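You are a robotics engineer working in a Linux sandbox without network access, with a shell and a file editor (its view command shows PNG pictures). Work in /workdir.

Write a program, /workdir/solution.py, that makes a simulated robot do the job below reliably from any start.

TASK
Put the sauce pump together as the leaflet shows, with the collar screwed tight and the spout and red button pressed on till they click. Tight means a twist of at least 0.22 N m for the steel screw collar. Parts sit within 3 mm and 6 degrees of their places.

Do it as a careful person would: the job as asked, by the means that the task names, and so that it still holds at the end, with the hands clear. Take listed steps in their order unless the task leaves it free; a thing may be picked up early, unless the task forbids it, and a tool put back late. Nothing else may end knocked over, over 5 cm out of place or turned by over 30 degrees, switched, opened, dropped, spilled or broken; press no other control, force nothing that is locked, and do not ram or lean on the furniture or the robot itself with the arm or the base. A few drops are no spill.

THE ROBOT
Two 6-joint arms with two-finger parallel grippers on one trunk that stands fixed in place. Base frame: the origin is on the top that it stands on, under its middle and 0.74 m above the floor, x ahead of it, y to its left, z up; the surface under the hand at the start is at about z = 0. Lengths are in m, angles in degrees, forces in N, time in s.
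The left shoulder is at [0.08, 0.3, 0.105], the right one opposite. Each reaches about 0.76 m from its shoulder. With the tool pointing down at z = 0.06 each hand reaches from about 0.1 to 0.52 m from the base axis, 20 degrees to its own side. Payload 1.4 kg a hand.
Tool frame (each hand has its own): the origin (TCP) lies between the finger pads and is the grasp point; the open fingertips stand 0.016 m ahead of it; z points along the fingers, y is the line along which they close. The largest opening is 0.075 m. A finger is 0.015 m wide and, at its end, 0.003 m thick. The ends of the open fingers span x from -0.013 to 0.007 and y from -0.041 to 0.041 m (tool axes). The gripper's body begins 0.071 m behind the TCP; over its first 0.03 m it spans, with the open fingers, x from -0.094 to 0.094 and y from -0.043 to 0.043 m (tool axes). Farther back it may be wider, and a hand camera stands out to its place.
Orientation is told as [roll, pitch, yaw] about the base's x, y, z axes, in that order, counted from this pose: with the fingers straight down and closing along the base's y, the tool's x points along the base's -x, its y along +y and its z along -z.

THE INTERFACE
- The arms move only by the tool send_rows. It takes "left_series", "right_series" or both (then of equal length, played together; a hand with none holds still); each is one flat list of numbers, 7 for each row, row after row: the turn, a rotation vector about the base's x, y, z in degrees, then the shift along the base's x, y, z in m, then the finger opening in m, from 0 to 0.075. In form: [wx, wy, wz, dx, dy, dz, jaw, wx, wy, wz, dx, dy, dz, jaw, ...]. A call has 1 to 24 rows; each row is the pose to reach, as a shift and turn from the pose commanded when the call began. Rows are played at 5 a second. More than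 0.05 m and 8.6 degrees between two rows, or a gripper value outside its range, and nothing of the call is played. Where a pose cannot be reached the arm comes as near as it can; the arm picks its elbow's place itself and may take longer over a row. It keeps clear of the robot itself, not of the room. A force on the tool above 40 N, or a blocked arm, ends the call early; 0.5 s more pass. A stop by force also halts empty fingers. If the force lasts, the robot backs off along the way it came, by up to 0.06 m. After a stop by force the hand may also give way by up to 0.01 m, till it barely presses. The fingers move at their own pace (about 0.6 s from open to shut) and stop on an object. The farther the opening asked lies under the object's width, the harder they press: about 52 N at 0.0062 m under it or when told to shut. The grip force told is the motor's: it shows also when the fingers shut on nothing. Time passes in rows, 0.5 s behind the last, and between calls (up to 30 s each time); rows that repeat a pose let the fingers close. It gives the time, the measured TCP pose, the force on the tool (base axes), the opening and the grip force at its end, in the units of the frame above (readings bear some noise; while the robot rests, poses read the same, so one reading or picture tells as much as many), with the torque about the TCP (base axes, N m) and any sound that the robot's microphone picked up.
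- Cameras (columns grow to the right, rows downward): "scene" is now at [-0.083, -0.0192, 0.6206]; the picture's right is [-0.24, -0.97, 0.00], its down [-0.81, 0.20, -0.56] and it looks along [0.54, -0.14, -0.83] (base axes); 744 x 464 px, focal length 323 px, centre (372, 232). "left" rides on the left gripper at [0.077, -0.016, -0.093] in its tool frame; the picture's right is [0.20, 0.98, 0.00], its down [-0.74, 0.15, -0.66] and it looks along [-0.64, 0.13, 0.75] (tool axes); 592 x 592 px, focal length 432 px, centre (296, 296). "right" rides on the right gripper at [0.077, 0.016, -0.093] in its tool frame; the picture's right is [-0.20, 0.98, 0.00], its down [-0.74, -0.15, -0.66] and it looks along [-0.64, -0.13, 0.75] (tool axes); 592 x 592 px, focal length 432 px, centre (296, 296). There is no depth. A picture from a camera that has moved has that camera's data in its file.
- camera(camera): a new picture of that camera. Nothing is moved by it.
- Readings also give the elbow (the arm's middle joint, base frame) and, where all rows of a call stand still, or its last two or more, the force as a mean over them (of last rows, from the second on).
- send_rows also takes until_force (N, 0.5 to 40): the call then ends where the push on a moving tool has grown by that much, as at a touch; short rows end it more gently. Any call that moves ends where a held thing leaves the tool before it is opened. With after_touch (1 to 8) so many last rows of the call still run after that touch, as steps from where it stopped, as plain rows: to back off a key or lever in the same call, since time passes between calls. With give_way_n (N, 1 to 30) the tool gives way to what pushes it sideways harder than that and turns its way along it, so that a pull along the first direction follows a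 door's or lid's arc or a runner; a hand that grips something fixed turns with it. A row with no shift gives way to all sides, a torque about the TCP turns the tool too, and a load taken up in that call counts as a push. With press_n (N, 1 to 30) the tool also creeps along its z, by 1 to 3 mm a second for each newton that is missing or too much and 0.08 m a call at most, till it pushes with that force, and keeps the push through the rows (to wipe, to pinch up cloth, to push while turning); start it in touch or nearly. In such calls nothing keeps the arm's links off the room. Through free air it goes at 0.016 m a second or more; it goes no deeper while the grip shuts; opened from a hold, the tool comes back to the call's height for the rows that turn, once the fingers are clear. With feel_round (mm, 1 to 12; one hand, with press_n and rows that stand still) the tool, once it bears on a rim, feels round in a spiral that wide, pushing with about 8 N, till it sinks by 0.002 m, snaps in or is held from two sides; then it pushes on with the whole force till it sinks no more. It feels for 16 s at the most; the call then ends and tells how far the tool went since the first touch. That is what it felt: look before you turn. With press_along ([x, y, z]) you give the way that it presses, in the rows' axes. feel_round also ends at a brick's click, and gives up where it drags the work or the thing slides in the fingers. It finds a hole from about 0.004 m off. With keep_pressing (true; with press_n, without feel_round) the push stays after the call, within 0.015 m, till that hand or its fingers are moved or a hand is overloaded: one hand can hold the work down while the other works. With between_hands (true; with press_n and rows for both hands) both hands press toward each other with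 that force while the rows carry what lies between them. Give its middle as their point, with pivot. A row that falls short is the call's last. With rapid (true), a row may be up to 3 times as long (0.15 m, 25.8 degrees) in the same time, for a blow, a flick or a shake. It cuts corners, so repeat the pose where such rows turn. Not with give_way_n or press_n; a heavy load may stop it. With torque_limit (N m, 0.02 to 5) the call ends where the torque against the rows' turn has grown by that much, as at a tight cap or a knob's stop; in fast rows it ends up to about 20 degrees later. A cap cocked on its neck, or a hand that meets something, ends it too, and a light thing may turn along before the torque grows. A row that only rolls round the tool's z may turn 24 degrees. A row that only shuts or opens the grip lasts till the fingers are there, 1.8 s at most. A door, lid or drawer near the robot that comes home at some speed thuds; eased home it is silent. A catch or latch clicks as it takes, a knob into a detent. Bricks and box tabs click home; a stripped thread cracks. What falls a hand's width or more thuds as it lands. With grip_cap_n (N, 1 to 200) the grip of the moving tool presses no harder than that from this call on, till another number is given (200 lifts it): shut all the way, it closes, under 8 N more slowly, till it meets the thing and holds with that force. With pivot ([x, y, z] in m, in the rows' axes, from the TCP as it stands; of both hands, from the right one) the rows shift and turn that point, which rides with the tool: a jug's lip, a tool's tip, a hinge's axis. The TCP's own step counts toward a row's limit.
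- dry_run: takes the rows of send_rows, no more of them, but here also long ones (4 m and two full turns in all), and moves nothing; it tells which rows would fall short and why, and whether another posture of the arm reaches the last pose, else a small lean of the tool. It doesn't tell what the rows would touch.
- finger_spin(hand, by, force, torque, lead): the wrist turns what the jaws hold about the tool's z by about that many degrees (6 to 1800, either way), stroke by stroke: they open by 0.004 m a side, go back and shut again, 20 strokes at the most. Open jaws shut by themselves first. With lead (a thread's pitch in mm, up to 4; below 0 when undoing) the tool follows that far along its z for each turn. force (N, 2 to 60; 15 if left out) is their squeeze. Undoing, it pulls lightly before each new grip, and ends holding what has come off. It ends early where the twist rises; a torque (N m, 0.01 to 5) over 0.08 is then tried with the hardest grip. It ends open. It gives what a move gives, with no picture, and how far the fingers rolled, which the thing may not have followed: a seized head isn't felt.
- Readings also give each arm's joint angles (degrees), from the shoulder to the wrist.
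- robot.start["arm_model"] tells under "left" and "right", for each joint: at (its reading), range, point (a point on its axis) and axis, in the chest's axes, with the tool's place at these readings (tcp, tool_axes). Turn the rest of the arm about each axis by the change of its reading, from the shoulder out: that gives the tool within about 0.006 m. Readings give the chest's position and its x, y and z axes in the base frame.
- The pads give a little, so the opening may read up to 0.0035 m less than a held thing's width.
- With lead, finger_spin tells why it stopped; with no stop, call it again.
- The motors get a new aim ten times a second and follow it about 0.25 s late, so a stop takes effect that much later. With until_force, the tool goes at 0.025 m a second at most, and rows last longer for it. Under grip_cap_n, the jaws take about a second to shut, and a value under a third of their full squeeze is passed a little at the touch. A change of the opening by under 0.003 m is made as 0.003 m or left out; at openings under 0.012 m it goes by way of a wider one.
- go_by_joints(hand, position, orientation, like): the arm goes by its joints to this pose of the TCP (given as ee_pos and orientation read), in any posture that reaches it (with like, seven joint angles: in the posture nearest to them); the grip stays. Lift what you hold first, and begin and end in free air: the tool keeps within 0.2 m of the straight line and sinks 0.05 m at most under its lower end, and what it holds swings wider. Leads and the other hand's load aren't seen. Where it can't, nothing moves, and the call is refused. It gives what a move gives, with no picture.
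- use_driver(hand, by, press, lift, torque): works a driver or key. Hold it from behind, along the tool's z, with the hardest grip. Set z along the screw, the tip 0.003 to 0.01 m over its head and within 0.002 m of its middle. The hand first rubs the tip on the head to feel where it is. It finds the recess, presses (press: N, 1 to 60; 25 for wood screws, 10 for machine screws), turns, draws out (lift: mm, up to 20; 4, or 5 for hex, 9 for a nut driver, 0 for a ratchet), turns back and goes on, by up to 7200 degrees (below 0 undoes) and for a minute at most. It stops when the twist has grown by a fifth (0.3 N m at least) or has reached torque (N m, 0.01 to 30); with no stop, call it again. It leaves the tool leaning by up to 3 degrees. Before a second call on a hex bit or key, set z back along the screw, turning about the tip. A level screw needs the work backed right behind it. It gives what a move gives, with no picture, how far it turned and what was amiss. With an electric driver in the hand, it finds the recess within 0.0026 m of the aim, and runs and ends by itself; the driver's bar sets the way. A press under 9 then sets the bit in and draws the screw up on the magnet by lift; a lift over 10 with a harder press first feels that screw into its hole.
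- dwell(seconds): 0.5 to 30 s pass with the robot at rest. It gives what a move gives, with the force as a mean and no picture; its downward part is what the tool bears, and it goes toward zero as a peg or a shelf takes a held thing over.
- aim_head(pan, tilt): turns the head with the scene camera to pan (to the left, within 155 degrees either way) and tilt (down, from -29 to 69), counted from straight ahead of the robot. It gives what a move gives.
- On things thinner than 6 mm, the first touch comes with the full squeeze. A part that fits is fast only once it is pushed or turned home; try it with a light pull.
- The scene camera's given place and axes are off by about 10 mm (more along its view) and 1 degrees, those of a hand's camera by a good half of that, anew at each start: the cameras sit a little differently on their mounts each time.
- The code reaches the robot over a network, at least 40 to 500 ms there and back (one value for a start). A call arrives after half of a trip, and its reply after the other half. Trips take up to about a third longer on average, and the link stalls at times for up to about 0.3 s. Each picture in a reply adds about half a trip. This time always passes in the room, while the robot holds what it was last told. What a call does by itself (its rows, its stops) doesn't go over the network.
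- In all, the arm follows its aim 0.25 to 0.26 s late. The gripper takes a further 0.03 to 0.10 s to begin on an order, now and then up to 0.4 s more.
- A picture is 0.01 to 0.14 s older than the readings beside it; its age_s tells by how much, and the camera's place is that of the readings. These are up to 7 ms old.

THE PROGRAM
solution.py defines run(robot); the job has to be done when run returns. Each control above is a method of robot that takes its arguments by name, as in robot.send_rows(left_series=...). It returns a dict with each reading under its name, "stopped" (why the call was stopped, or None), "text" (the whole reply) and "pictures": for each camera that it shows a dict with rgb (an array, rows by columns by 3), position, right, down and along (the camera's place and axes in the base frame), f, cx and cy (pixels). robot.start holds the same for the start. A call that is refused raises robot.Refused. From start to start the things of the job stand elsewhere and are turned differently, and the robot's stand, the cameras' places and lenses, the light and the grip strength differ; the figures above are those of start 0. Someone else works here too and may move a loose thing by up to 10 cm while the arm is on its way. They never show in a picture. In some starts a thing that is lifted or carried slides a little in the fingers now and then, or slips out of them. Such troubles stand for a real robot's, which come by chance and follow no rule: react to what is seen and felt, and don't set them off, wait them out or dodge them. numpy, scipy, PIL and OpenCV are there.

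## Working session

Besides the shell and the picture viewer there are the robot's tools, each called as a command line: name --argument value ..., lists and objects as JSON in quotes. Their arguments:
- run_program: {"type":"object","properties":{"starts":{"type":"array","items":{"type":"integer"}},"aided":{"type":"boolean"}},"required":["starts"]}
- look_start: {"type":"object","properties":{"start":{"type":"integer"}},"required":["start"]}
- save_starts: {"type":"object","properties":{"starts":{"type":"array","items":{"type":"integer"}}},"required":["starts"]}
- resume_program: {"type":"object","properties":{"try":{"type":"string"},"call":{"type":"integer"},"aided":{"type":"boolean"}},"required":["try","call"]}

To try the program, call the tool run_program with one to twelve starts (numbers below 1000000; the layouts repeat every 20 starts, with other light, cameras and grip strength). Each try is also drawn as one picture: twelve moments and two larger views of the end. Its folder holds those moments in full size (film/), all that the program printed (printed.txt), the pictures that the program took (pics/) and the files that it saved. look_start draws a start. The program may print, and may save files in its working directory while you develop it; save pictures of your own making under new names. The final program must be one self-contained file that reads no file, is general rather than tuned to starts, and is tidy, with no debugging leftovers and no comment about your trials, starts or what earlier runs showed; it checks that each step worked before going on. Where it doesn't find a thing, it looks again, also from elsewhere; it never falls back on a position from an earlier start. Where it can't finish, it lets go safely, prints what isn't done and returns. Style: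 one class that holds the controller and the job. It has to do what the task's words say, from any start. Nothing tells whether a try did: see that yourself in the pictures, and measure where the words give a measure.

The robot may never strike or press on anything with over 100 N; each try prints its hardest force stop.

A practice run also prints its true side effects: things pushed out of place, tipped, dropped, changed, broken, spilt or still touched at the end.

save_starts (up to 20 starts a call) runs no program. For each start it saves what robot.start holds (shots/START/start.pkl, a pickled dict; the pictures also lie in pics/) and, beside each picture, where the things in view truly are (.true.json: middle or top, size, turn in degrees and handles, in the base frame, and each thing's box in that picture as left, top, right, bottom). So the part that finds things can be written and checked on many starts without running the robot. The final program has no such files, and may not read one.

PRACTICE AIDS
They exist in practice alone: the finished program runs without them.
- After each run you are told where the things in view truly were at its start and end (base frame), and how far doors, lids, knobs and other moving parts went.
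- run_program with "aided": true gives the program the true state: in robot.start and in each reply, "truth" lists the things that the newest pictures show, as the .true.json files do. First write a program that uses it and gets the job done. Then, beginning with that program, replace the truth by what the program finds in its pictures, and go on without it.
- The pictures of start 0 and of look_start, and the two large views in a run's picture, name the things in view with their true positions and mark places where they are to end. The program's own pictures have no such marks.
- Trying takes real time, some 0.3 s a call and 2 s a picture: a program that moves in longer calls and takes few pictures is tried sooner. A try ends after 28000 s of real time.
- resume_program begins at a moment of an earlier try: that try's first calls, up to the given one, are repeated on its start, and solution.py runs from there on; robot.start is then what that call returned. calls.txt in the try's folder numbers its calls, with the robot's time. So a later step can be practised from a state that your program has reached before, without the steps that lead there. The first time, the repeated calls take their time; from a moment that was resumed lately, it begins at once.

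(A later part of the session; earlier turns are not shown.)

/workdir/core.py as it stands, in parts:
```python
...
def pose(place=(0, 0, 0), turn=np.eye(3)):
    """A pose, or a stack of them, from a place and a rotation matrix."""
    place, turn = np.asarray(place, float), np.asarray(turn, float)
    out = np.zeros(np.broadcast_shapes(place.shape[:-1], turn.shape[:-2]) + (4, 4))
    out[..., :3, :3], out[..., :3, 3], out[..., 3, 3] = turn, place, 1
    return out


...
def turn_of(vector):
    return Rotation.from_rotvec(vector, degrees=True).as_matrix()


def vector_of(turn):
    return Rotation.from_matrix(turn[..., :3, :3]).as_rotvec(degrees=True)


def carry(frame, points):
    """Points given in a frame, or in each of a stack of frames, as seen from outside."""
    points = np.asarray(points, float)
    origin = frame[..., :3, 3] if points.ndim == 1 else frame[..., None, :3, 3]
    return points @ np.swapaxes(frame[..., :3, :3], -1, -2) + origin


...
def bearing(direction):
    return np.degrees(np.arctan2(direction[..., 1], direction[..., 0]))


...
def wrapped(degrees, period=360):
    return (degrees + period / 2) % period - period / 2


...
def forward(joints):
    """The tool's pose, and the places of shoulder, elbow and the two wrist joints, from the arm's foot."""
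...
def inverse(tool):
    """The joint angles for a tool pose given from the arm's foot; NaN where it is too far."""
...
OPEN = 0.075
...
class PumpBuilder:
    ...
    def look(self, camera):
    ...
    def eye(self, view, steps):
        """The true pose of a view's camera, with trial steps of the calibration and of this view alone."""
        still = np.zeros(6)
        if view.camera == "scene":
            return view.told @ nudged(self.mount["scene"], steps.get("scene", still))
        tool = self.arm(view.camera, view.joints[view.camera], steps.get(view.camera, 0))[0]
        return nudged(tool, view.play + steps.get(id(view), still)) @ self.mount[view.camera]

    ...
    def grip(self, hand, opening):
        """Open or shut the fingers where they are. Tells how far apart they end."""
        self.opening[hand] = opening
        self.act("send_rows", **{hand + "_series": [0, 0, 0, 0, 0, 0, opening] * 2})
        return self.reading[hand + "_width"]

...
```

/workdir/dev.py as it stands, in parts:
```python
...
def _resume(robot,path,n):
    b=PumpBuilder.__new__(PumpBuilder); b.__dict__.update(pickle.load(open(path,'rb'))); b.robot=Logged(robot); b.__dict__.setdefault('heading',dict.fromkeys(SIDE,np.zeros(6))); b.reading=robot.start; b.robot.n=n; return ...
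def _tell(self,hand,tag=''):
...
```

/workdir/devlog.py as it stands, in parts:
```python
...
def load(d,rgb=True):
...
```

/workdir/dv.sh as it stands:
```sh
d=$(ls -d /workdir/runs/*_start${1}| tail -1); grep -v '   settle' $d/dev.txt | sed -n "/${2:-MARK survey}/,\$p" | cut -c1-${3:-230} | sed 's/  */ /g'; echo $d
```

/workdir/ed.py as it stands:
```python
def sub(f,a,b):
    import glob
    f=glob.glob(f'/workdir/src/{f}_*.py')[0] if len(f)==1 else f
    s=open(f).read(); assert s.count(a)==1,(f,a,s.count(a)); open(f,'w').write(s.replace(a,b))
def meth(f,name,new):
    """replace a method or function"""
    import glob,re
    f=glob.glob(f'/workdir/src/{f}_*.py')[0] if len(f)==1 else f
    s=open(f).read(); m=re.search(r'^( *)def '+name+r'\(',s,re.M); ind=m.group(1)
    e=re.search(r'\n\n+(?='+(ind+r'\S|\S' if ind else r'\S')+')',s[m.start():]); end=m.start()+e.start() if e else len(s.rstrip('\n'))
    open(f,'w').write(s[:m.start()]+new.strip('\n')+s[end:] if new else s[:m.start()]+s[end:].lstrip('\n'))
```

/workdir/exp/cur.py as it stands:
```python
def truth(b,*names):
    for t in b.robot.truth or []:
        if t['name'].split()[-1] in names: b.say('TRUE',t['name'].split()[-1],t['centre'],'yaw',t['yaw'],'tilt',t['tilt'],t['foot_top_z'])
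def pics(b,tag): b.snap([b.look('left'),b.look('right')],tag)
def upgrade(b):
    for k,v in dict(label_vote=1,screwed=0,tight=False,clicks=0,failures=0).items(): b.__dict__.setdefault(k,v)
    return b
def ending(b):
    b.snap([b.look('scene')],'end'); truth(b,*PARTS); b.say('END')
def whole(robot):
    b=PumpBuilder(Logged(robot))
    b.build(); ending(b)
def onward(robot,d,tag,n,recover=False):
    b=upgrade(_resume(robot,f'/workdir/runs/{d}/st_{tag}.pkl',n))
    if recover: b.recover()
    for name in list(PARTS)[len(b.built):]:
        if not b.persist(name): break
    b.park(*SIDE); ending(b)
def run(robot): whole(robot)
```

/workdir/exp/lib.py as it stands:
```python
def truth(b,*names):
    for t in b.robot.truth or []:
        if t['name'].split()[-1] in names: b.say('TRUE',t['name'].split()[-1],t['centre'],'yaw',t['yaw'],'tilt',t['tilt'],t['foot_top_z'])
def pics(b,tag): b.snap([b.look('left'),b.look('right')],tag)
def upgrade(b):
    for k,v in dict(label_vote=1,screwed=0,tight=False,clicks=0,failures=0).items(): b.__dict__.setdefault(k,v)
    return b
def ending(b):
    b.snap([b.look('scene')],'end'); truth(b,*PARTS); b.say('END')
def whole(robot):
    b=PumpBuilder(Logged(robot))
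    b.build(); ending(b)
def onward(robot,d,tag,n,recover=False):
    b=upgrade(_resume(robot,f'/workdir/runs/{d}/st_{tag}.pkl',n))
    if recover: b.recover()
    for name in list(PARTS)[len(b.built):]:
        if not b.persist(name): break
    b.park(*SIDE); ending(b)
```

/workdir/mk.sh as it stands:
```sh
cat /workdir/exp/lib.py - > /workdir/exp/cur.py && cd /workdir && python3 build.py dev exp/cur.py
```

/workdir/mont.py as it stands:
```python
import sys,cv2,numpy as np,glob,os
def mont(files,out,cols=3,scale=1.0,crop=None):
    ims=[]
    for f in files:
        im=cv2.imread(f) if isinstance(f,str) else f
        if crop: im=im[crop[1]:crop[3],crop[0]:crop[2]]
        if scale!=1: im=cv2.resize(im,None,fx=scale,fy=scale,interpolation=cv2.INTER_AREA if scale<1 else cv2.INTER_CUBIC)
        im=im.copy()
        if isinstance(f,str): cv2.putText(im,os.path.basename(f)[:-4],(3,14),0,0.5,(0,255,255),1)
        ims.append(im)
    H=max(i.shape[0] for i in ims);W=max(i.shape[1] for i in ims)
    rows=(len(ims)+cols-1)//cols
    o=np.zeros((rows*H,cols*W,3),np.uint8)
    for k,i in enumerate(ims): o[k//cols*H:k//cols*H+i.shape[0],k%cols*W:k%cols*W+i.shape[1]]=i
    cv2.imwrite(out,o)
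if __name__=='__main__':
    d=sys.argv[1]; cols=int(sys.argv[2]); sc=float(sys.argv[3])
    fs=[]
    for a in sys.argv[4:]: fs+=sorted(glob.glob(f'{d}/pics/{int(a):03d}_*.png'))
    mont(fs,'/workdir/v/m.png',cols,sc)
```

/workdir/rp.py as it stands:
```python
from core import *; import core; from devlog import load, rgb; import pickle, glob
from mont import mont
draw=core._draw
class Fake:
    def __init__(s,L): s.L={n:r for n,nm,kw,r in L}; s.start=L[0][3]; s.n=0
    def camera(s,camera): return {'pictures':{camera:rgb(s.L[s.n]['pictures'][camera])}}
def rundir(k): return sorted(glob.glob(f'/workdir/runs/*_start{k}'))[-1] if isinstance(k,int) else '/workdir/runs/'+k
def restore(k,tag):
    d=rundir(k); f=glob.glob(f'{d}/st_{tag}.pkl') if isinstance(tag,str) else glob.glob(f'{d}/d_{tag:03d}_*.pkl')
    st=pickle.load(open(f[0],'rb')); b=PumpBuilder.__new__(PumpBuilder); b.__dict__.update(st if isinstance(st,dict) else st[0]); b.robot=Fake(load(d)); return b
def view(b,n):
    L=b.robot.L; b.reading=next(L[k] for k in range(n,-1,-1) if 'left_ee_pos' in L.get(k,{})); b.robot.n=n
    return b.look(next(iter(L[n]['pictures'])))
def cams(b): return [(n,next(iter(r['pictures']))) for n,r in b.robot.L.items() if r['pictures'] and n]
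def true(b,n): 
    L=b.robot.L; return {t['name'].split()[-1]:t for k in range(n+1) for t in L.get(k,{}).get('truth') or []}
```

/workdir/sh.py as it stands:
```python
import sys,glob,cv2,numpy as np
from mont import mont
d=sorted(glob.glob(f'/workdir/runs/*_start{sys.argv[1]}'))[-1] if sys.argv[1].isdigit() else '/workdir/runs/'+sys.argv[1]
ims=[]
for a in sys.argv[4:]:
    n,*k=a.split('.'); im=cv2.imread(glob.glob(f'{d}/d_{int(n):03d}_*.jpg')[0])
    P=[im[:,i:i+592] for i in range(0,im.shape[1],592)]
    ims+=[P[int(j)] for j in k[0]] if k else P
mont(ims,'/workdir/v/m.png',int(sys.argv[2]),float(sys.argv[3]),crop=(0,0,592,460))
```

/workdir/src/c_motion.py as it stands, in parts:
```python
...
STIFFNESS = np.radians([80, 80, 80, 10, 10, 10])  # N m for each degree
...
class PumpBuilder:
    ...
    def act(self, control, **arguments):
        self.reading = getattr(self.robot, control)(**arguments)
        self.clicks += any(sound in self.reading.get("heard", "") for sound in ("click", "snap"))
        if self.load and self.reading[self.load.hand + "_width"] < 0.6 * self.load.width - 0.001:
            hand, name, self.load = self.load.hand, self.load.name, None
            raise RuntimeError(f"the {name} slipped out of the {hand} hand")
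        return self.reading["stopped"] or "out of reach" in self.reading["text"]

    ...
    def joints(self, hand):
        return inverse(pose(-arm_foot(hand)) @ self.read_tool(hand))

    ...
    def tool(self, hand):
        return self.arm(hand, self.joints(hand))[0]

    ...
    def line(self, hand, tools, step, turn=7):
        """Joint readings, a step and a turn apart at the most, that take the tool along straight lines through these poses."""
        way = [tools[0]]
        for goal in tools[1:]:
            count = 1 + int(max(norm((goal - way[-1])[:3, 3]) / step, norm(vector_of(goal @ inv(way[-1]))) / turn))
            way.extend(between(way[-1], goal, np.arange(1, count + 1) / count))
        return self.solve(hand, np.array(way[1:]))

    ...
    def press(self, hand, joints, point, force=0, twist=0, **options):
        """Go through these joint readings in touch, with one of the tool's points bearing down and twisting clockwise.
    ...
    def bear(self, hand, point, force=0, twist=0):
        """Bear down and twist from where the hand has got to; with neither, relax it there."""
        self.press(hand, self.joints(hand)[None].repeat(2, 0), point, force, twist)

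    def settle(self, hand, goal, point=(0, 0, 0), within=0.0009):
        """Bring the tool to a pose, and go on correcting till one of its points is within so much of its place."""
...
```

```bash
cd /workdir; tail -45 mon.txt | awk 'NR%4==0' | tr '\n' ';'; echo; grep -h 'MARK [a-su-z]\|END' runs/031_start13/dev.txt; sh dv.sh 13 'MARK piston' 150 | awk '/stroke/{c++} c>=1' | sed 's/tcp \[[^]]*\]//; s/ w [0-9.]* g [0-9]*//' | head -90
```

```text
05:19:57 2812 1172 0.06 13;05:23:57 2816 1168 0.25 13;05:27:57 2819 1164 0.11 13;05:31:57 2821 1162 0.25 13;05:35:57 2354 1630 0.17 11;05:39:57 2347 1637 0.02 11;05:43:58 1950 2034 0.06 9;05:47:58 1929 2055 0.02 9;05:51:58 1934 2050 0.10 9;05:55:58 1165 2819 0.09 6;05:59:58 318 3666 0.11 3;
[26 35s] MARK survey wall 93 cpu 20 mem 659
[40 80s] MARK jar wall 158 cpu 22 mem 659
[62 115s] MARK lid wall 227 cpu 28 mem 659
[91 162s] MARK barrel wall 334 cpu 32 mem 659
[122 204s] MARK ball wall 408 cpu 38 mem 659
[195 319s] MARK spring wall 647 cpu 54 mem 659
[224 361s] MARK piston wall 731 cpu 60 mem 659
[733 1172s] MARK collar wall 3101 cpu 97 mem 659
[759 1215s] MARK spout wall 3202 cpu 103 mem 659
[782 1255s] MARK button wall 3291 cpu 108 mem 659
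[785 1262s] END wall 3300 cpu 108 mem 659
[256 413s] stroke left 8.0 10 40
[260 419s] screw 0.72 0.58 10.6 [-0.2 0.4] -0.2
[264 428s] idle  F [-0.4 -2.8 8.4] T [30. 8. 10.] | 
[266 434s] twist  F [0.8 0.6 7.4] T [11. 40. 2.] | 
[270 442s] screw 0.29 0.32 9.9 [ 1.7 -0. ] -0.4
[273 448s] TROUBLE collar the collar isn't tight yet
[273 448s] MARK trouble_273 wall 920 cpu 69 mem 659
[274 448s] stroke left 8.0 10 40
[277 454s] screw 0.79 0.76 10.3 [-0.6 -0.3] -0.1
[281 463s] idle  F [-0.1 -1.6 10. ] T [ 5. 18. 4.] | 
[283 470s] twist  F [-3.5 1.8 2.6] T [-27. 0. 12.] | 
[287 478s] screw 0.73 0.65 8.9 [ 0.9 -1. ] -0.3
[290 482s] idle  F [-0.8 -0.3 7.5] T [-23. -5. 6.] | 
[292 492s] twist  F [ 1.2 -1.2 7. ] T [-18. 33. 10.] | 
[296 499s] screw 0.74 0.67 8.1 [-0.1 0.2] -0.2
[299 504s] idle  F [ 0.9 -2.6 8.5] T [18. 6. 6.] | 
[301 511s] twist  F [-0.2 1.2 5. ] T [-10. 29. 4.] | 
[305 518s] screw 0.73 0.67 7.4 [-0.2 0.1] -0.2
[309 524s] idle  F [-0.4 -1.1 9.6] T [-14. 11. 5.] | 
[311 531s] twist  F [-1.9 0.9 4.1] T [-13. 13. 8.] | 
[315 538s] screw 0.75 0.71 6.6 [-0.1 -0.6] 0.2
[318 543s] idle  F [ 0.9 -2.1 8.7] T [5. 6. 7.] | 
[320 550s] twist  F [-0.3 -1. 6.4] T [22. 34. 1.] | 
[324 557s] screw 0.71 0.63 5.9 [0.3 0.2] 0.3
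[328 563s] idle  F [ 1. -1.2 9.1] T [-10. 16. 5.] | 
[330 570s] twist  F [-0.1 -0.2 6.2] T [ 6. 43. 7.] | 
[334 577s] screw 0.73 0.68 5.2 [-0.4 -0.2] 0.4
[337 582s] idle  F [-0.4 -2.8 8.3] T [-10. -7. 7.] | 
[339 589s] twist  F [-1.1 -1.1 6.1] T [12. 25. 3.] | 
[343 596s] screw 0.74 0.66 4.4 [-0.1 -0. ] -0.0
[347 602s] idle  F [-0.6 -1.3 9.2] T [ 1. 14. 8.] | 
[349 610s] twist  F [-0.1 0.6 4.6] T [-20. 14. 6.] | 
[353 617s] screw 0.73 0.69 3.6 [0.1 0.3] -0.0
[357 623s] idle  F [ 0.7 -1.4 8. ] T [-6. 13. 3.] | 
[359 630s] twist  F [-0.6 -0.1 5.7] T [ 2. 27. 3.] | 
[363 637s] screw 0.7 0.59 2.8 [ 0.3 -0.1] 0.1
[366 642s] idle  F [-0.1 -1.4 8.5] T [-12. 10. -1.] | 
[368 650s] twist  F [ 0.7 -0.5 6.6] T [ 5. 35. 2.] | 
[372 657s] screw 0.73 0.7 2.1 [-0.3 0. ] 0.2
[375 661s] idle  F [ 0.8 -0.7 5.6] T [-10. 8. 0.] | 
[377 670s] twist  F [-0.2 0.3 4. ] T [-22. 22. 2.] | 
[381 677s] screw 0.69 0.58 1.3 [0. 0.9] 0.7
[384 682s] idle  F [-0. -0.2 6.7] T [-15. 3. -2.] | 
[385 685s] STOPPED  F [ 1.4 0.4 -0.3] T [-2. 1. -1.] | stopped in row 8 (left hand): the torque grew by the amoun
[386 686s] further 55.6  F [ 0.1 -0.1 15.9] T [-42. -4. 17.] | 
[387 688s] further 55.1  F [ 0.8 1.9 16.6] T [-33. 16. 20.] | 
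[388 689s] further 54.5  F [ 1.7 2.2 14.4] T [-29. 14. 12.] | 
[389 690s] further 54.3  F [ 1.2 1.9 15.5] T [-44. 19. 10.] | 
[390 692s] further 54.3  F [ 1.4 2.1 14.4] T [-44. 18. 21.] | 
[391 693s] further 54.2  F [ 1.4 1.9 14.9] T [-42. 19. 14.] | 
[392 694s] further 54.2  F [ 1.5 1.2 15.3] T [-38. 19. 18.] | 
[393 695s] further 54.0  F [ 1.7 -0.3 15.6] T [-25. 18. 18.] | 
[394 697s] further 53.9  F [ 1.6 1.5 13.6] T [-45. 16. 21.] | 
[395 698s] further 53.9  F [ 1.5 1.6 15.3] T [-41. 15. 16.] | 
[396 699s] further 53.8  F [ 1.6 1.2 15. ] T [-41. 12. 18.] | 
[400 704s] screw 0.67 0.68 1.0 [ 0.9 -0.7] -1.2
[403 709s] idle  F [-0.2 -2.5 9. ] T [ 6. 6. 17.] | 
[404 710s] STOPPED  F [ 0. 0.9 -0.1] T [10. -2. 1.] | stopped in row 3 (left hand): the torque grew by the amoun
[405 712s] further 75.8  F [-0.6 2.1 14.7] T [-25. -11. 18.] | 
[406 713s] further 75.5  F [ 0.9 2. 13.4] T [-35. -2. 18.] | 
[407 715s] further 75.5  F [ 0.1 2. 13.6] T [-34. -14. 20.] | 
[408 716s] further 75.6  F [ 0.1 1.9 13.7] T [-34. -16. 19.] | 
[409 717s] further 75.6  F [ 0.2 1.6 13.9] T [-36. -12. 21.] | 
[410 718s] further 75.5  F [ 0.3 2.1 13.7] T [-34. -11. 18.] | 
[411 720s] further 75.5  F [-0.1 1.8 13.5] T [-37. -8. 18.] | 
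[412 721s] further 75.5  F [ 0.4 1.8 13.7] T [-35. -14. 15.] | 
[413 722s] further 75.5  F [ 0.3 2.1 13.7] T [-41. -15. 18.] | 
[414 724s] further 75.4  F [ 0.2 2.2 13.8] T [-36. -11. 16.] | 
[415 725s] further 75.2  F [-0.3 3.2 14.2] T [-47. -12. 13.] | 
[419 729s] screw 0.64 0.68 1.0 [ 0. -0.6] -0.4
[422 734s] idle  F [-1.5 -2.3 9.1] T [20. 3. 25.] | 
[423 735s] STOPPED  F [ 0.1 1.6 -0.3] T [ 0. 2. -2.] | stopped in row 3 (left hand): the torque grew by the amoun
[424 737s] further 76.2  F [-0.4 2.4 15.4] T [-47. -7. 3.] | 
[425 738s] further 75.7  F [-0.2 4.3 14. ] T [-67. -8. 9.] | 
[426 740s] further 75.7  F [-0.8 3.8 14.4] T [-64. -15. 14.] | 
[427 741s] further 75.7  F [-0.2 3.3 14.2] T [-65. -13. 14.] | 
[428 742s] further 75.6  F [-0.6 4.1 14. ] T [-64. -15. 12.] | 
[429 743s] further 75.6  F [-0.8 3.1 14. ] T [-54. -13. 21.] | 
[430 745s] further 75.4  F [-1. 2.7 13.3] T [-48. -19. 21.] | 
[431 746s] further 75.3  F [-1.4 3. 13.6] T [-48. -20. 28.] | 
[432 747s] further 75.3  F [-0.9 3.6 13.5] T [-65. -17. 16.] | 
[433 748s] further 75.2  F [-0.5 3.7 14.1] T [-69. -14. 12.] | 
[434 750s] further 75.1  F [-1.2 4.1 13.1] T [-68. -16. 16.] | 
[438 754s] screw 0.67 0.64 0.8 [-0. 0.4] -2.9
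[442 760s] idle  F [-1.3 -1.1 6.3] T [ -6. -19. 25.] | 
[443 761s] STOPPED  F [-0.4 2.6 -0.6] T [ 2. -11. 1.] | stopped in row 3 (left hand): the torque grew by the am
[444 762s] further 77.3  F [-1.3 1.6 14.4] T [-24. -18. 29.] | 
[445 764s] further 76.6  F [-1.4 2.4 15.9] T [-40. -16. 18.] | 
[446 765s] further 76.1  F [-0.8 4. 13.9] T [-64. -11. 17.] | 
[447 766s] further 76.1  F [-1. 3.7 13.5] T [-57. -13. 14.] | 
```

```bash
cd /workdir; export OMP_NUM_THREADS=1 OPENBLAS_NUM_THREADS=1; cat > t_z.py <<'E'
from rp import *
np.set_printoptions(precision=2,suppress=True,linewidth=200)
L=load('runs/031_start13',False); b=restore('031_start13','piston'); hand='left'
cmd=None
for n,nm,kw,r in L:
    if n<384 or n>409 or nm!='send_rows': continue
    b.reading=r; q=b.joints(hand); now=forward(q)[0]
    T=forward(q+np.eye(7)[:,1:]/1000)[0]; J=np.c_[(T[1:,:3,3]-T[0,:3,3])*1000*57.296, vector_of(T[1:]@inv(T[0]))*1000]
    w=np.r_[r.get(hand+'_mean force',r[hand+'_contact_force']),r[hand+'_wrist_torque']]; tau=-J@w
    if r['stopped']: cmd=now
    elif cmd is not None:
        row=np.array(kw[hand+'_series'][-7:]); cmd=pose(cmd[:3,3]+row[3:6],turn_of(row[:3])@cmd[:3,:3])
    print(n,len(kw[hand+'_series'])//7,'q',q,'tau',tau,'K dq',None if cmd is None else (inverse(cmd)-q)*STIFFNESS)
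print(L[390][3]['text'])
E
python3 t_z.py
```

```text
384 4 q [-66.55   3.33   7.85  50.56  30.88 -48.76] tau [ 0.08  2.49  2.44  0.75 -0.22  0.11] K dq None
385 24 q [-62.77  -3.37  16.02  38.64  18.78 -26.5 ] tau [-0.51 -0.11 -0.04  0.04 -0.2  -0.04] K dq [ 0. -0.  0. -0. -0.  0.]
386 5 q [-62.83  -3.29  16.47  39.07  17.4  -25.14] tau [-0.18  5.96  6.25  2.24 -0.38  0.37] K dq [-0.57  5.38  5.09  1.64 -0.55  0.17]
387 3 q [-62.89  -3.38  16.62  38.86  17.28 -24.68] tau [-0.82  6.12  6.04  1.85 -0.59  0.33] K dq [-0.59  5.55  5.45  1.68 -0.73  0.34]
388 3 q [-62.83  -3.54  16.8   38.58  16.92 -24.1 ] tau [-1.1   5.32  5.24  1.61 -0.66  0.2 ] K dq [-0.75  5.16  5.41  1.65 -0.69  0.31]
389 3 q [-62.81  -3.53  16.84  38.5   16.82 -23.86] tau [-0.86  5.81  5.76  1.85 -0.49  0.31] K dq [-0.68  4.93  5.61  1.63 -0.73  0.37]
390 3 q [-62.8   -3.52  16.83  38.5   16.81 -23.84] tau [-1.05  5.42  5.33  1.71 -0.57  0.38] K dq [-0.69  4.93  5.68  1.62 -0.74  0.41]
391 3 q [-62.79  -3.55  16.86  38.47  16.74 -23.76] tau [-0.98  5.58  5.54  1.78 -0.54  0.32] K dq [-0.67  4.98  5.63  1.62 -0.73  0.4 ]
392 3 q [-62.79  -3.55  16.84  38.49  16.74 -23.76] tau [-0.9   5.65  5.79  1.93 -0.53  0.36] K dq [-0.66  4.94  5.7   1.61 -0.74  0.41]
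393 3 q [-62.74  -3.6   16.9   38.42  16.58 -23.55] tau [-0.67  5.57  6.1   2.17 -0.48  0.33] K dq [-0.74  5.02  5.58  1.63 -0.71  0.38]
394 3 q [-62.71  -3.62  16.93  38.39  16.51 -23.45] tau [-1.    5.14  5.2   1.78 -0.53  0.39] K dq [-0.7   4.97  5.64  1.63 -0.72  0.39]
395 3 q [-62.72  -3.6   16.91  38.39  16.51 -23.45] tau [-0.95  5.71  5.78  1.92 -0.57  0.33] K dq [-0.65  4.91  5.7   1.62 -0.74  0.41]
396 3 q [-62.7   -3.62  16.93  38.36  16.44 -23.35] tau [-0.9   5.61  5.77  1.98 -0.56  0.34] K dq [-0.7   4.97  5.64  1.63 -0.72  0.39]
397 5 q [-62.55  -3.6   16.44  38.07  17.04 -23.27] tau [-0.29  0.33 -0.06 -0.14 -0.12  0.04] K dq [-0.08 -0.26  0.47  0.02 -0.07 -0.03]
398 2 q [-62.57  -3.59  16.35  38.16  16.83 -23.29] tau [-0.15  0.01 -0.14 -0.12 -0.1  -0.04] K dq [-0.06 -0.28  0.58  0.   -0.03 -0.03]
399 8 q [-67.1    3.69   7.7   52.11  31.4  -51.36] tau [-0.47 -0.17 -0.72 -0.51 -0.16 -0.14] K dq [-0.28  0.45 -0.72  0.07  0.16 -0.14]
401 3 q [-66.9    4.35   6.02  52.88  32.48 -52.22] tau [-0.11 -0.32 -0.72 -0.41  0.06 -0.02] K dq [-0.39  0.17 -0.13 -0.05  0.18 -0.1 ]
402 2 q [-67.08   4.42   5.96  52.98  32.95 -52.54] tau [-0.1   0.17  0.13  0.04 -0.02  0.04] K dq [-0.13  0.08 -0.04 -0.07  0.1  -0.04]
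403 4 q [-66.85   3.43   7.51  51.06  31.71 -49.92] tau [ 0.39  2.98  3.42  1.17 -0.27  0.23] K dq [ 0.46  1.86  3.14  0.38 -0.42  0.25]
404 24 q [-66.67   2.22   9.09  48.74  31.81 -48.36] tau [-0.19 -0.07 -0.29 -0.27 -0.13 -0.1 ] K dq [ 0. -0.  0. -0. -0.  0.]
405 5 q [-66.77   2.59   9.04  49.33  30.46 -47.47] tau [-0.4   5.55  4.8   1.08 -0.91  0.23] K dq [-0.5   4.92  5.34  1.17 -0.88  0.25]
406 3 q [-66.67   2.69   8.83  49.5   30.06 -47.14] tau [-0.86  5.12  4.57  1.18 -0.93  0.29] K dq [-0.81  5.26  5.01  1.18 -1.    0.35]
407 3 q [-66.67   2.69   8.83  49.5   30.06 -47.14] tau [-0.63  5.23  4.6   1.17 -0.94  0.29] K dq [-0.38  5.4   4.71  1.21 -1.05  0.41]
408 3 q [-66.7    2.77   8.74  49.62  30.15 -47.21] tau [-0.61  5.29  4.67  1.2  -0.96  0.28] K dq [-0.33  5.3   4.85  1.19 -1.07  0.43]
409 3 q [-66.7    2.77   8.74  49.62  30.15 -47.21] tau [-0.58  5.33  4.79  1.28 -0.91  0.33] K dq [-0.38  5.4   4.71  1.2  -1.06  0.41]
t: 691.5
left_ee_pos: [0.2575, -0.0164, 0.1582]
left_orientation: [-3.2, -41.1, -31.9]
left_contact_force: [1.3, 2.3, 14.0]
left_mean force: [1.36, 2.08, 14.36]
left_wrist_torque: [-0.44, 0.18, 0.21]
left_width: 0.048
left_grasp_force: 50.7
left_joint angles: [62.8, -3.5, 0.0, 106.8, 38.5, 106.7, 23.8]
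left_elbow: [0.0621, 0.2971, 0.3689]
right_ee_pos: [0.3198, -0.2981, 0.3531]
right_orientation: [3.8, -53.2, -3.8]
right_contact_force: [0.7, -0.4, 0.0]
right_mean force: [-0.04, -0.06, -0.01]
right_wrist_torque: [-0.02, 0.03, 0.01]
right_width: 0.0749
right_grasp_force: 0.1
right_joint angles: [-0.8, -22.4, 0.0, 79.7, 69.3, 88.6, 1.8]
right_elbow: [-0.021, -0.299, 0.349]
left joints allow a turn about the tool's z of: [150.0, -100.0]
chest position: [-0.0002, -0.0, 0.1051]
chest axes: [[1.0, 0.0, 0.0001], [0.0, 1.0, 0.0], [-0.0001, 0.0, 1.0]]
head pan, tilt: [0.1, 54.9]
```

```bash
cd /workdir; export OMP_NUM_THREADS=1 OPENBLAS_NUM_THREADS=1; cat > t_z.py <<'E'
from rp import *
for s in (13,0,5):
  L=load(f'runs/031_start{s}',False); last=None; out=[]; T={}
  for n,nm,kw,r in L:
    T.update({t['name'].split()[-1]:t for t in r.get('truth') or []})
    if 'collar' in T and 'lid' in T and T['collar']['foot_top_z'][0]<0.1385 and T['collar']['foot_top_z'][0]>0.13 and nm=='send_rows':
        h='left' if 'left_series' in kw else 'right'; cur=(T['collar']['yaw'],T['lid']['yaw'])
        if cur!=last and r[h+'_width']<0.06: out.append(f"{n}:{wrapped(cur[0]-cur[1]):.0f}/{cur[1]:.0f}({r[h+'_wrist_torque'][2]*100:.0f},{r[h+'_contact_force'][2]:.0f}{'S' if r['stopped'] else ''})")
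        last=cur
  print(s,' '.join(out[:60]))
E
python3 t_z.py; grep -n 'MARK trouble' runs/031_start13/dev.txt
```

```text
13 367:-19/179(7,4) 368:-29/179(2,7) 375:-32/180(0,6) 376:-108/180(4,4) 377:-118/180(2,4) 384:-120/180(-2,7) 385:-139/179(-1,-0S) 386:-140/179(17,14) 388:-141/179(12,14) 389:-140/178(10,15) 397:-141/178(4,0) 403:-142/177(17,8) 404:-145/180(1,-0S) 405:-144/179(18,14) 412:-145/179(15,13) 421:-144/179(-5,1) 422:-145/177(25,9) 423:-145/178(-2,-0S) 424:-145/177(3,15) 425:-146/177(9,14) 429:-145/176(21,15) 441:-146/177(0,0) 442:-145/175(25,6) 443:-146/176(1,-1S) 444:-146/175(29,14) 445:-145/174(18,16) 446:-146/174(17,15) 454:-145/173(14,14) 461:-146/172(28,6) 463:-145/171(18,14) 464:-146/171(13,16) 467:-145/170(9,15) 468:-146/170(13,15) 480:-146/168(43,7) 481:-146/162(7,-0S) 482:-146/161(22,18) 484:-147/161(31,16) 507:-146/160(45,8) 508:-147/163(-2,-0S) 516:-146/162(16,14) 520:-147/163(-4,0) 527:-147/161(29,9) 528:-147/162(4,-1S) 529:-146/161(14,14) 532:-147/161(13,14) 535:-146/160(21,14) 548:-147/161(5,-0) 549:-146/159(36,8) 551:-146/158(8,13) 554:-147/158(13,13) 568:-147/156(27,7) 595:-147/154(22,7) 596:-147/153(1,0S) 600:-146/152(13,13) 601:-147/152(16,12) 614:-147/152(-3,0) 615:-147/151(34,8) 616:-147/145(6,0S) 617:-147/144(24,15) 642:-147/143(37,7)
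0 351:130/88(9,6) 352:110/88(7,6) 366:108/89(-2,-0) 367:105/89(6,8) 368:30/88(2,6) 369:11/90(-8,1S) 370:12/89(-2,16) 387:11/88(23,10) 388:8/89(6,1S) 391:7/89(8,14) 392:8/88(5,15) 406:7/86(31,8) 407:8/85(4,0S) 414:7/85(7,14) 418:8/84(9,14) 419:7/85(2,-2) 427:7/84(30,8) 429:6/84(15,14) 432:7/83(5,14) 448:6/81(14,7) 452:7/80(4,13) 467:7/79(19,8) 468:6/76(8,-1S) 469:7/75(19,14) 471:6/75(2,13) 494:6/73(33,9) 503:7/72(4,15) 506:6/72(1,14) 507:7/72(3,-1) 513:6/71(23,8) 514:6/69(-10,-1S) 516:7/68(21,15) 524:6/68(18,13) 526:7/68(0,-0) 539:7/68(1,1) 540:6/66(8,8) 551:7/65(4,15) 553:6/65(1,-1) 567:6/63(14,9) 570:6/62(7,15) 577:6/61(30,16) 587:6/59(33,7) 588:6/60(-3,-1S) 606:6/57(18,8) 607:6/58(6,0S) 635:6/56(21,9) 646:5/57(1,13) 648:6/57(-9,-1)
5 371:171/178(1,6) 372:161/178(3,6) 378:161/179(-1,0) 379:159/178(3,6) 380:84/178(1,7) 381:74/178(1,7) 389:72/178(2,7) 390:46/178(3,0S) 391:45/178(12,15) 408:43/177(14,9) 409:41/179(-2,0S) 410:42/177(11,15) 414:41/177(5,13) 426:41/178(-4,0) 427:41/176(22,8) 428:40/177(-6,0S) 429:40/176(-3,12) 436:40/175(15,12) 445:39/176(1,0) 446:40/173(25,7) 447:39/173(-4,0S) 448:40/172(21,14) 466:40/171(21,8) 467:39/169(1,0S) 468:39/168(5,13) 469:40/167(5,14) 470:39/167(10,14) 475:40/166(6,13) 477:39/166(8,12) 485:39/166(23,8) 487:39/165(5,13) 489:39/164(16,13) 497:40/163(21,14) 503:39/164(1,-0) 504:39/162(33,8) 505:38/162(7,0S) 506:39/161(10,16) 508:39/160(4,13) 515:38/160(14,14) 516:39/159(11,13) 525:38/158(39,9) 526:38/157(2,1S) 527:38/156(14,15) 528:39/155(17,15) 530:39/154(9,14) 544:38/153(24,8) 546:39/152(12,14) 556:38/152(10,14) 557:39/152(19,2) 562:39/153(-3,0) 563:38/151(24,7) 564:38/149(-3,1S) 565:39/148(7,13) 566:38/148(9,13) 582:38/146(31,7) 583:38/145(-14,0S) 603:39/143(6,-0) 604:38/142(29,9) 605:38/139(-2,-0S) 606:39/138(9,14)
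83:[140 234s] MARK trouble_140 wall 471 cpu 44 mem 659
90:[153 257s] MARK trouble_153 wall 526 cpu 48 mem 659
161:[273 448s] MARK trouble_273 wall 920 cpu 69 mem 659
305:[499 836s] MARK trouble_499 wall 2137 cpu 78 mem 659
374:[587 956s] MARK trouble_587 wall 2500 cpu 83 mem 659
410:[634 1024s] MARK trouble_634 wall 2693 cpu 87 mem 659
430:[661 1064s] MARK trouble_661 wall 2804 cpu 90 mem 659
466:[708 1133s] MARK trouble_708 wall 2974 cpu 94 mem 659
```

```bash
cd /workdir; export OMP_NUM_THREADS=1 OPENBLAS_NUM_THREADS=1; python3 - <<'E'
from ed import *
sub('dev.py',"b.__dict__.update(pickle.load(open(path,'rb')));","st=pickle.load(open(path,'rb')); b.__dict__.update(st if isinstance(st,dict) else st[0]);")
E
sh mk.sh <<'E'
def run(robot):
    b=upgrade(_resume(robot,'/workdir/runs/031_start13/d_381_screw.pkl',381))
    b.act('dwell',seconds=0.5)
    hand,stroke=b.stroke(); tools=pose(b.things['collar'][:3,3])@stroke
    b.look(hand)
    b.settle(hand,tools[0],within=0.0012); b.grip(hand,0)
    point=carry(inv(tools[0]),b.things['collar'][:3,3]); J=b.line(hand,tools,0.005,2.01)
    b.say('rows',len(J))
    for k in range(len(J)):
        F=7 if k<22 else 15 if k<34 else 25
        b.press(hand,J[k:k+1].repeat(2,0),point,F)
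        T={t['name'].split()[-1]:t for t in b.robot.truth}; r=b.reading
        b.say(k,F,'hand',round(bearing(b.tool(hand)[:3,1]),1),'rel',wrapped(T['collar']['yaw']-T['lid']['yaw']),'lid',T['lid']['yaw'],'F',np.array(r[hand+'_mean force']),'T',np.array(r[hand+'_wrist_torque'])*100,r.get('heard',''))
    b.bear(hand,point); b.grip(hand,OPEN)
    for k in range(-1,-len(J),-8): b.press(hand,J[k][None],point)
    b.settle(hand,tools[0]); o=[]
    for k in range(0,len(J),2):
        b.press(hand,J[k:k+1].repeat(2,0),point,0); o.append(round(b.reading[hand+'_wrist_torque'][2]*100))
    b.say('free',o)
E
```

```text
(no output)
```

resume_program --try "031_start13" --call 381 --aided true

```text
start 13: the program ran to its end; ended at 783 s after 82 calls; force stops 0; side effects: none; picture: runs/032_start13/film.png
truly, at the start (base frame, m): steel pump jar middle [0.211, 0.011, 0.068], turned 109.0 degrees; black pump lid middle [0.396, -0.132, 0.029], turned -164.0 degrees; white pump barrel middle [0.491, 0.274, 0.048], turned 168.0 degrees; steel valve ball middle [0.251, 0.123, 0.03], turned -87.0 degrees; steel spring middle [0.351, 0.321, 0.04], turned 126.0 degrees; blue piston middle [0.376, 0.047, 0.052], turned -37.0 degrees; steel screw collar middle [0.447, -0.299, 0.025], turned -25.0 degrees; black pump spout middle [0.313, -0.284, 0.029], turned -167.0 degrees; red push button middle [0.244, -0.144, 0.02], turned 30.0 degrees; ball rest middle [0.251, 0.123, 0.018], turned -87.0 degrees; sauce pump leaflet middle [0.601, 0.081, 0.133], turned -88.0 degrees; green prep board middle [0.332, -0.023, 0.006], turned -87.0 degrees
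truly, at the end (base frame, m): steel pump jar middle [0.273, -0.001, 0.068], turned -20.0 degrees; black pump lid middle [0.274, -0.001, 0.133], turned 158.0 degrees; blue piston middle [0.273, -0.002, 0.17], turned -20.0 degrees; steel screw collar middle [0.274, -0.001, 0.15], turned 8.0 degrees; black pump spout middle [0.313, -0.284, 0.029], turned -167.0 degrees; red push button middle [0.244, -0.144, 0.02], turned 30.0 degrees; green prep board middle [0.332, -0.023, 0.006], turned -88.0 degrees; ball rest middle [0.251, 0.123, 0.018], turned -87.0 degrees; sauce pump leaflet middle [0.601, 0.081, 0.133], turned -88.0 degrees
```

```bash
cd /workdir; sh dv.sh 13 'rows' 150
```

```text
[385 682s] rows 45
[386 683s] 0 7 hand 78.8 rel -118.0 lid 180.0 F [-1.4 0.7 8.4] T [-41. -11. 1.] 
[387 684s] 1 7 hand 76.3 rel -121.0 lid 180.0 F [-0. -1.3 7.3] T [-6. 4. 2.] 
[388 686s] 2 7 hand 74.2 rel -123.0 lid 180.0 F [ 0.4 -1.8 7.1] T [-2. 7. 2.] 
[389 687s] 3 7 hand 72.4 rel -125.0 lid 180.0 F [-0.3 -0.8 7.3] T [-17. -5. 1.] 
[390 688s] 4 7 hand 70.6 rel -126.0 lid 180.0 F [-0.5 -0.9 6.8] T [-9. -2. 4.] 
[391 689s] 5 7 hand 68.5 rel -129.0 lid 180.0 F [-0.1 -1.3 7.7] T [-10. -4. 1.] 
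[392 691s] 6 7 hand 66.5 rel -131.0 lid 180.0 F [-0.1 -1.4 7.2] T [26. 0. 5.] 
[393 692s] 7 7 hand 64.7 rel -132.0 lid 180.0 F [ 0.3 -1.1 7.3] T [-11. 3. 4.] 
[394 693s] 8 7 hand 62.6 rel -135.0 lid 180.0 F [-0.1 -1.3 6.6] T [-9. -4. 2.] 
[395 694s] 9 7 hand 60.4 rel -137.0 lid 180.0 F [ 0.1 -2.6 7.8] T [21. -4. 1.] 
[396 696s] 10 7 hand 59.2 rel -138.0 lid 180.0 F [-0.1 0. 5.7] T [-15. -6. 8.] 
[397 697s] 11 7 hand 57.6 rel -138.0 lid 179.0 F [-1. 0.1 8. ] T [-20. -1. 13.] 
[398 698s] 12 7 hand 55.6 rel -139.0 lid 178.0 F [-0.4 -1.1 7.6] T [-2. 2. 12.] 
[399 700s] 13 7 hand 54.1 rel -141.0 lid 178.0 F [ 0. -1.4 6.9] T [-10. -4. 22.] 
[400 701s] 14 7 hand 52.2 rel -143.0 lid 178.0 F [-0. -1.8 6.8] T [ 1. 6. 23.] 
[401 702s] 15 7 hand 50.5 rel -144.0 lid 178.0 F [-0.7 -2.1 6.6] T [-5. 4. 32.] 
[402 704s] 16 7 hand 48.7 rel -143.0 lid 177.0 F [-0.8 -1.6 6. ] T [ 2. 2. 37.] 
[403 705s] 17 7 hand 47.3 rel -143.0 lid 177.0 F [-0.6 -1.3 6.8] T [-4. -1. 42.] 
[404 706s] 18 7 hand 45.3 rel -145.0 lid 177.0 F [-0. -2.4 6.7] T [ 5. 21. 53.] 
[405 707s] 19 7 hand 43.4 rel -145.0 lid 176.0 F [-1.7 -0.6 6.5] T [-6. 0. 45.] 
[406 709s] 20 7 hand 41.7 rel -146.0 lid 175.0 F [-1.3 -0.1 5.8] T [-33. 17. 44.] 
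[407 710s] 21 7 hand 39.5 rel -145.0 lid 173.0 F [ 0. -2.5 7.4] T [-6. 14. 48.] 
[408 711s] 22 15 hand 38.3 rel -146.0 lid 173.0 F [-1.5 -0.1 13.9] T [-17. 15. 60.] 
[409 713s] 23 15 hand 36.8 rel -147.0 lid 173.0 F [-1.8 -1.9 13.5] T [ 5. -7. 80.] 
[410 714s] 24 15 hand 34.5 rel -147.0 lid 172.0 F [-1.9 -1.3 15.1] T [-4. 10. 64.] 
[411 715s] 25 15 hand 32.9 rel -148.0 lid 171.0 F [-1.8 0.4 13.2] T [-26. 17. 58.] 
[412 716s] 26 15 hand 31.0 rel -147.0 lid 169.0 F [-1.9 -0.4 13.1] T [-9. 20. 67.] 
[413 718s] 27 15 hand 29.1 rel -148.0 lid 168.0 F [-2.2 0.8 13.4] T [-14. 18. 66.] 
[414 719s] 28 15 hand 27.6 rel -148.0 lid 167.0 F [-1.3 0.3 13.8] T [-4. 24. 71.] 
[415 720s] 29 15 hand 24.9 rel -148.0 lid 164.0 F [-2.6 0.8 13.8] T [-6. 12. 68.] 
[416 722s] 30 15 hand 23.5 rel -148.0 lid 163.0 F [-1.5 0.5 14. ] T [ 3. 26. 67.] 
[417 723s] 31 15 hand 21.5 rel -149.0 lid 162.0 F [-2.3 0.6 14. ] T [-5. 15. 74.] 
[418 724s] 32 15 hand 20.0 rel -149.0 lid 161.0 F [-1.3 -0.4 15.4] T [ 7. 24. 77.] 
[419 726s] 33 15 hand 17.9 rel -149.0 lid 159.0 F [-1.6 0.8 13.7] T [ 2. 31. 76.] 
[420 727s] 34 25 hand 16.3 rel -150.0 lid 159.0 F [-2.7 -0.7 21.8] T [-1. 11. 87.] 
[421 728s] 35 25 hand 14.1 rel -150.0 lid 159.0 F [-3.1 -0.7 21.7] T [ 7. -12. 93.] 
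[422 730s] 36 25 hand 11.5 rel -149.0 lid 158.0 F [-2.1 -0.4 21.9] T [-5. 15. 67.] 
[423 731s] 37 25 hand 9.4 rel -149.0 lid 158.0 F [-2.3 -0.6 20.7] T [ 5. -12. 75.] 
[424 732s] 38 25 hand 7.0 rel -150.0 lid 158.0 F [-2.4 -0.8 20.6] T [ 2. -6. 62.] 
[425 733s] 39 25 hand 3.6 rel -150.0 lid 158.0 F [-1.4 -0.1 20.1] T [-7. -5. 41.] 
[426 735s] 40 25 hand 0.7 rel -150.0 lid 158.0 F [-0.8 -0.4 19.8] T [ -5. -14. 27.] 
[427 736s] 41 25 hand -1.1 rel -150.0 lid 158.0 F [-1.6 -1.3 19.7] T [-13. -20. 41.] 
[428 737s] 42 25 hand -2.1 rel -150.0 lid 158.0 F [-2. -1.1 19.6] T [ 3. -12. 49.] 
[429 739s] 43 25 hand -3.6 rel -150.0 lid 158.0 F [-2.1 -1.2 19.6] T [ 2. 3. 56.] 
[430 740s] 44 25 hand -5.2 rel -150.0 lid 158.0 F [-2.4 -2. 19.3] T [ 8. -4. 74.] 
[463 783s] free [-1, 0, -1, 1, -2, 1, 1, 2, 4, 1, 0, -2, -1, 7, 2, 5, 0, 4, 3, 3, 4, 1, -2]
/workdir/runs/032_start13
```

```bash
cd /workdir; export OMP_NUM_THREADS=1 OPENBLAS_NUM_THREADS=1; for s in 0 1 4 5 9 13; do echo "== $s"; grep -v '   settle\|further\|idle\|STOPPED\|twist' runs/031_start$s/dev.txt | grep -B1 'isn.t tight' | grep screw | cut -c1-70 | tr '\n' ';'; echo; done; python3 sh.py 031_start13 3 0.8 260 270 277
```

```text
== 0
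[356 656s] screw 0.31 0.68 0.1 [ 0.  -0.1] -91.7;[483 842s] screw 0.25 0.53 -1.3 [-2.   0.2] -100.2;[529 911s] screw 0.24 0.5 -1.2 [-1.7  0.3] -108.4;[556 955s] screw 0.29 0.63 -1.1 [ 0.3 -0.2] -114.5;[622 1051s] screw 0.31 0.68 -1.3 [-1.   0.3] -121.7;[651 1096s] screw 0.21 0.53 -0.1 [ 1.7 -0.5] -121.9;
== 1
[438 682s] screw 0.33 0.48 -2.1 [-0.1  0.5] -5.6;[484 745s] screw 0.35 0.53 -1.2 [-1.1  0.4] -10.4;[632 925s] screw 0.35 0.65 -2.7 [0.9 1.1] -24.3;[835 1171s] screw 0.28 0.37 -2.1 [ 0.1 -0.5] -36.1;[943 1305s] screw 0.33 0.55 -0.4 [-0.7  0.3] -47.4;[1028 1414s] screw 0.13 0.31 -1.4 [-0.9 -0.3] -59.5;[1055 1453s] screw 0.31 0.55 0.5 [ 1.5 -0. ] -66.4;
== 4
[532 803s] screw 0.22 0.37 -0.1 [-0.3  0.3] 9.2;[617 912s] screw 0.18 0.25 -0.6 [-0.   0.1] -7.4;[643 951s] screw 0.31 0.49 -0.5 [-0.4  0.4] -20.5;[786 1129s] screw 0.33 0.32 -1.6 [-1.2  1. ] -35.3;[813 1169s] screw 0.3 0.35 -1.3 [1.  0.1] -48.0;[898 1277s] screw 0.33 0.23 -0.9 [ 0.1 -0. ] -62.1;
== 5
[620 1090s] screw 0.33 0.58 -5.1 [ 0.2 -0.6] -10.4;[684 1190s] screw 0.28 0.46 -2.0 [-0.3 -0. ] -46.9;[712 1239s] screw 0.34 0.34 -1.8 [ 0. -0.] -54.6;[740 1285s] screw 0.33 0.32 -0.9 [0.3 0.4] -60.1;[767 1331s] screw 0.21 0.23 -0.9 [-0.7  0.5] -64.8;[793 1376s] screw 0.29 0.32 -1.4 [-0.3 -0.3] -71.7;[878 1507s] screw 0.16 0.27 -2.5 [-0.7  0.5] -76.0;
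== 9
[525 835s] screw 0.25 0.51 -0.2 [0.3 0. ] -164.8;[571 904s] screw 0.16 0.29 -1.1 [0.3 0.2] -174.3;[639 999s] screw 0.22 0.32 -2.3 [-0.  -0.2] 168.6;[666 1041s] screw 0.34 0.61 -4.0 [0.3 0.9] 160.1;[857 1292s] screw 0.34 0.38 -6.4 [-0.9 -0.4] 144.3;[884 1334s] screw 0.2 0.43 -5.4 [0.8 0.1] 137.8;[931 1400s] screw 0.28 0.31 -4.2 [-0.6  0.4] 132.3;[1060 1571s] screw 0.33 0.36 -5.6 [0.6 0.4] 122.6;
== 13
[270 442s] screw 0.29 0.32 9.9 [ 1.7 -0. ] -0.4;[496 830s] screw 0.15 0.2 0.3 [-0.3 -0. ] -4.0;[584 950s] screw 0.3 0.3 -0.2 [-0.7 -0.8] -20.4;[631 1017s] screw 0.28 0.26 -0.0 [-0.5 -0.4] -26.6;[658 1058s] screw 0.29 0.29 0.7 [ 1.3 -0.3] -33.9;[705 1126s] screw 0.21 0.28 0.6 [-0.1  0.2] -40.3;
```

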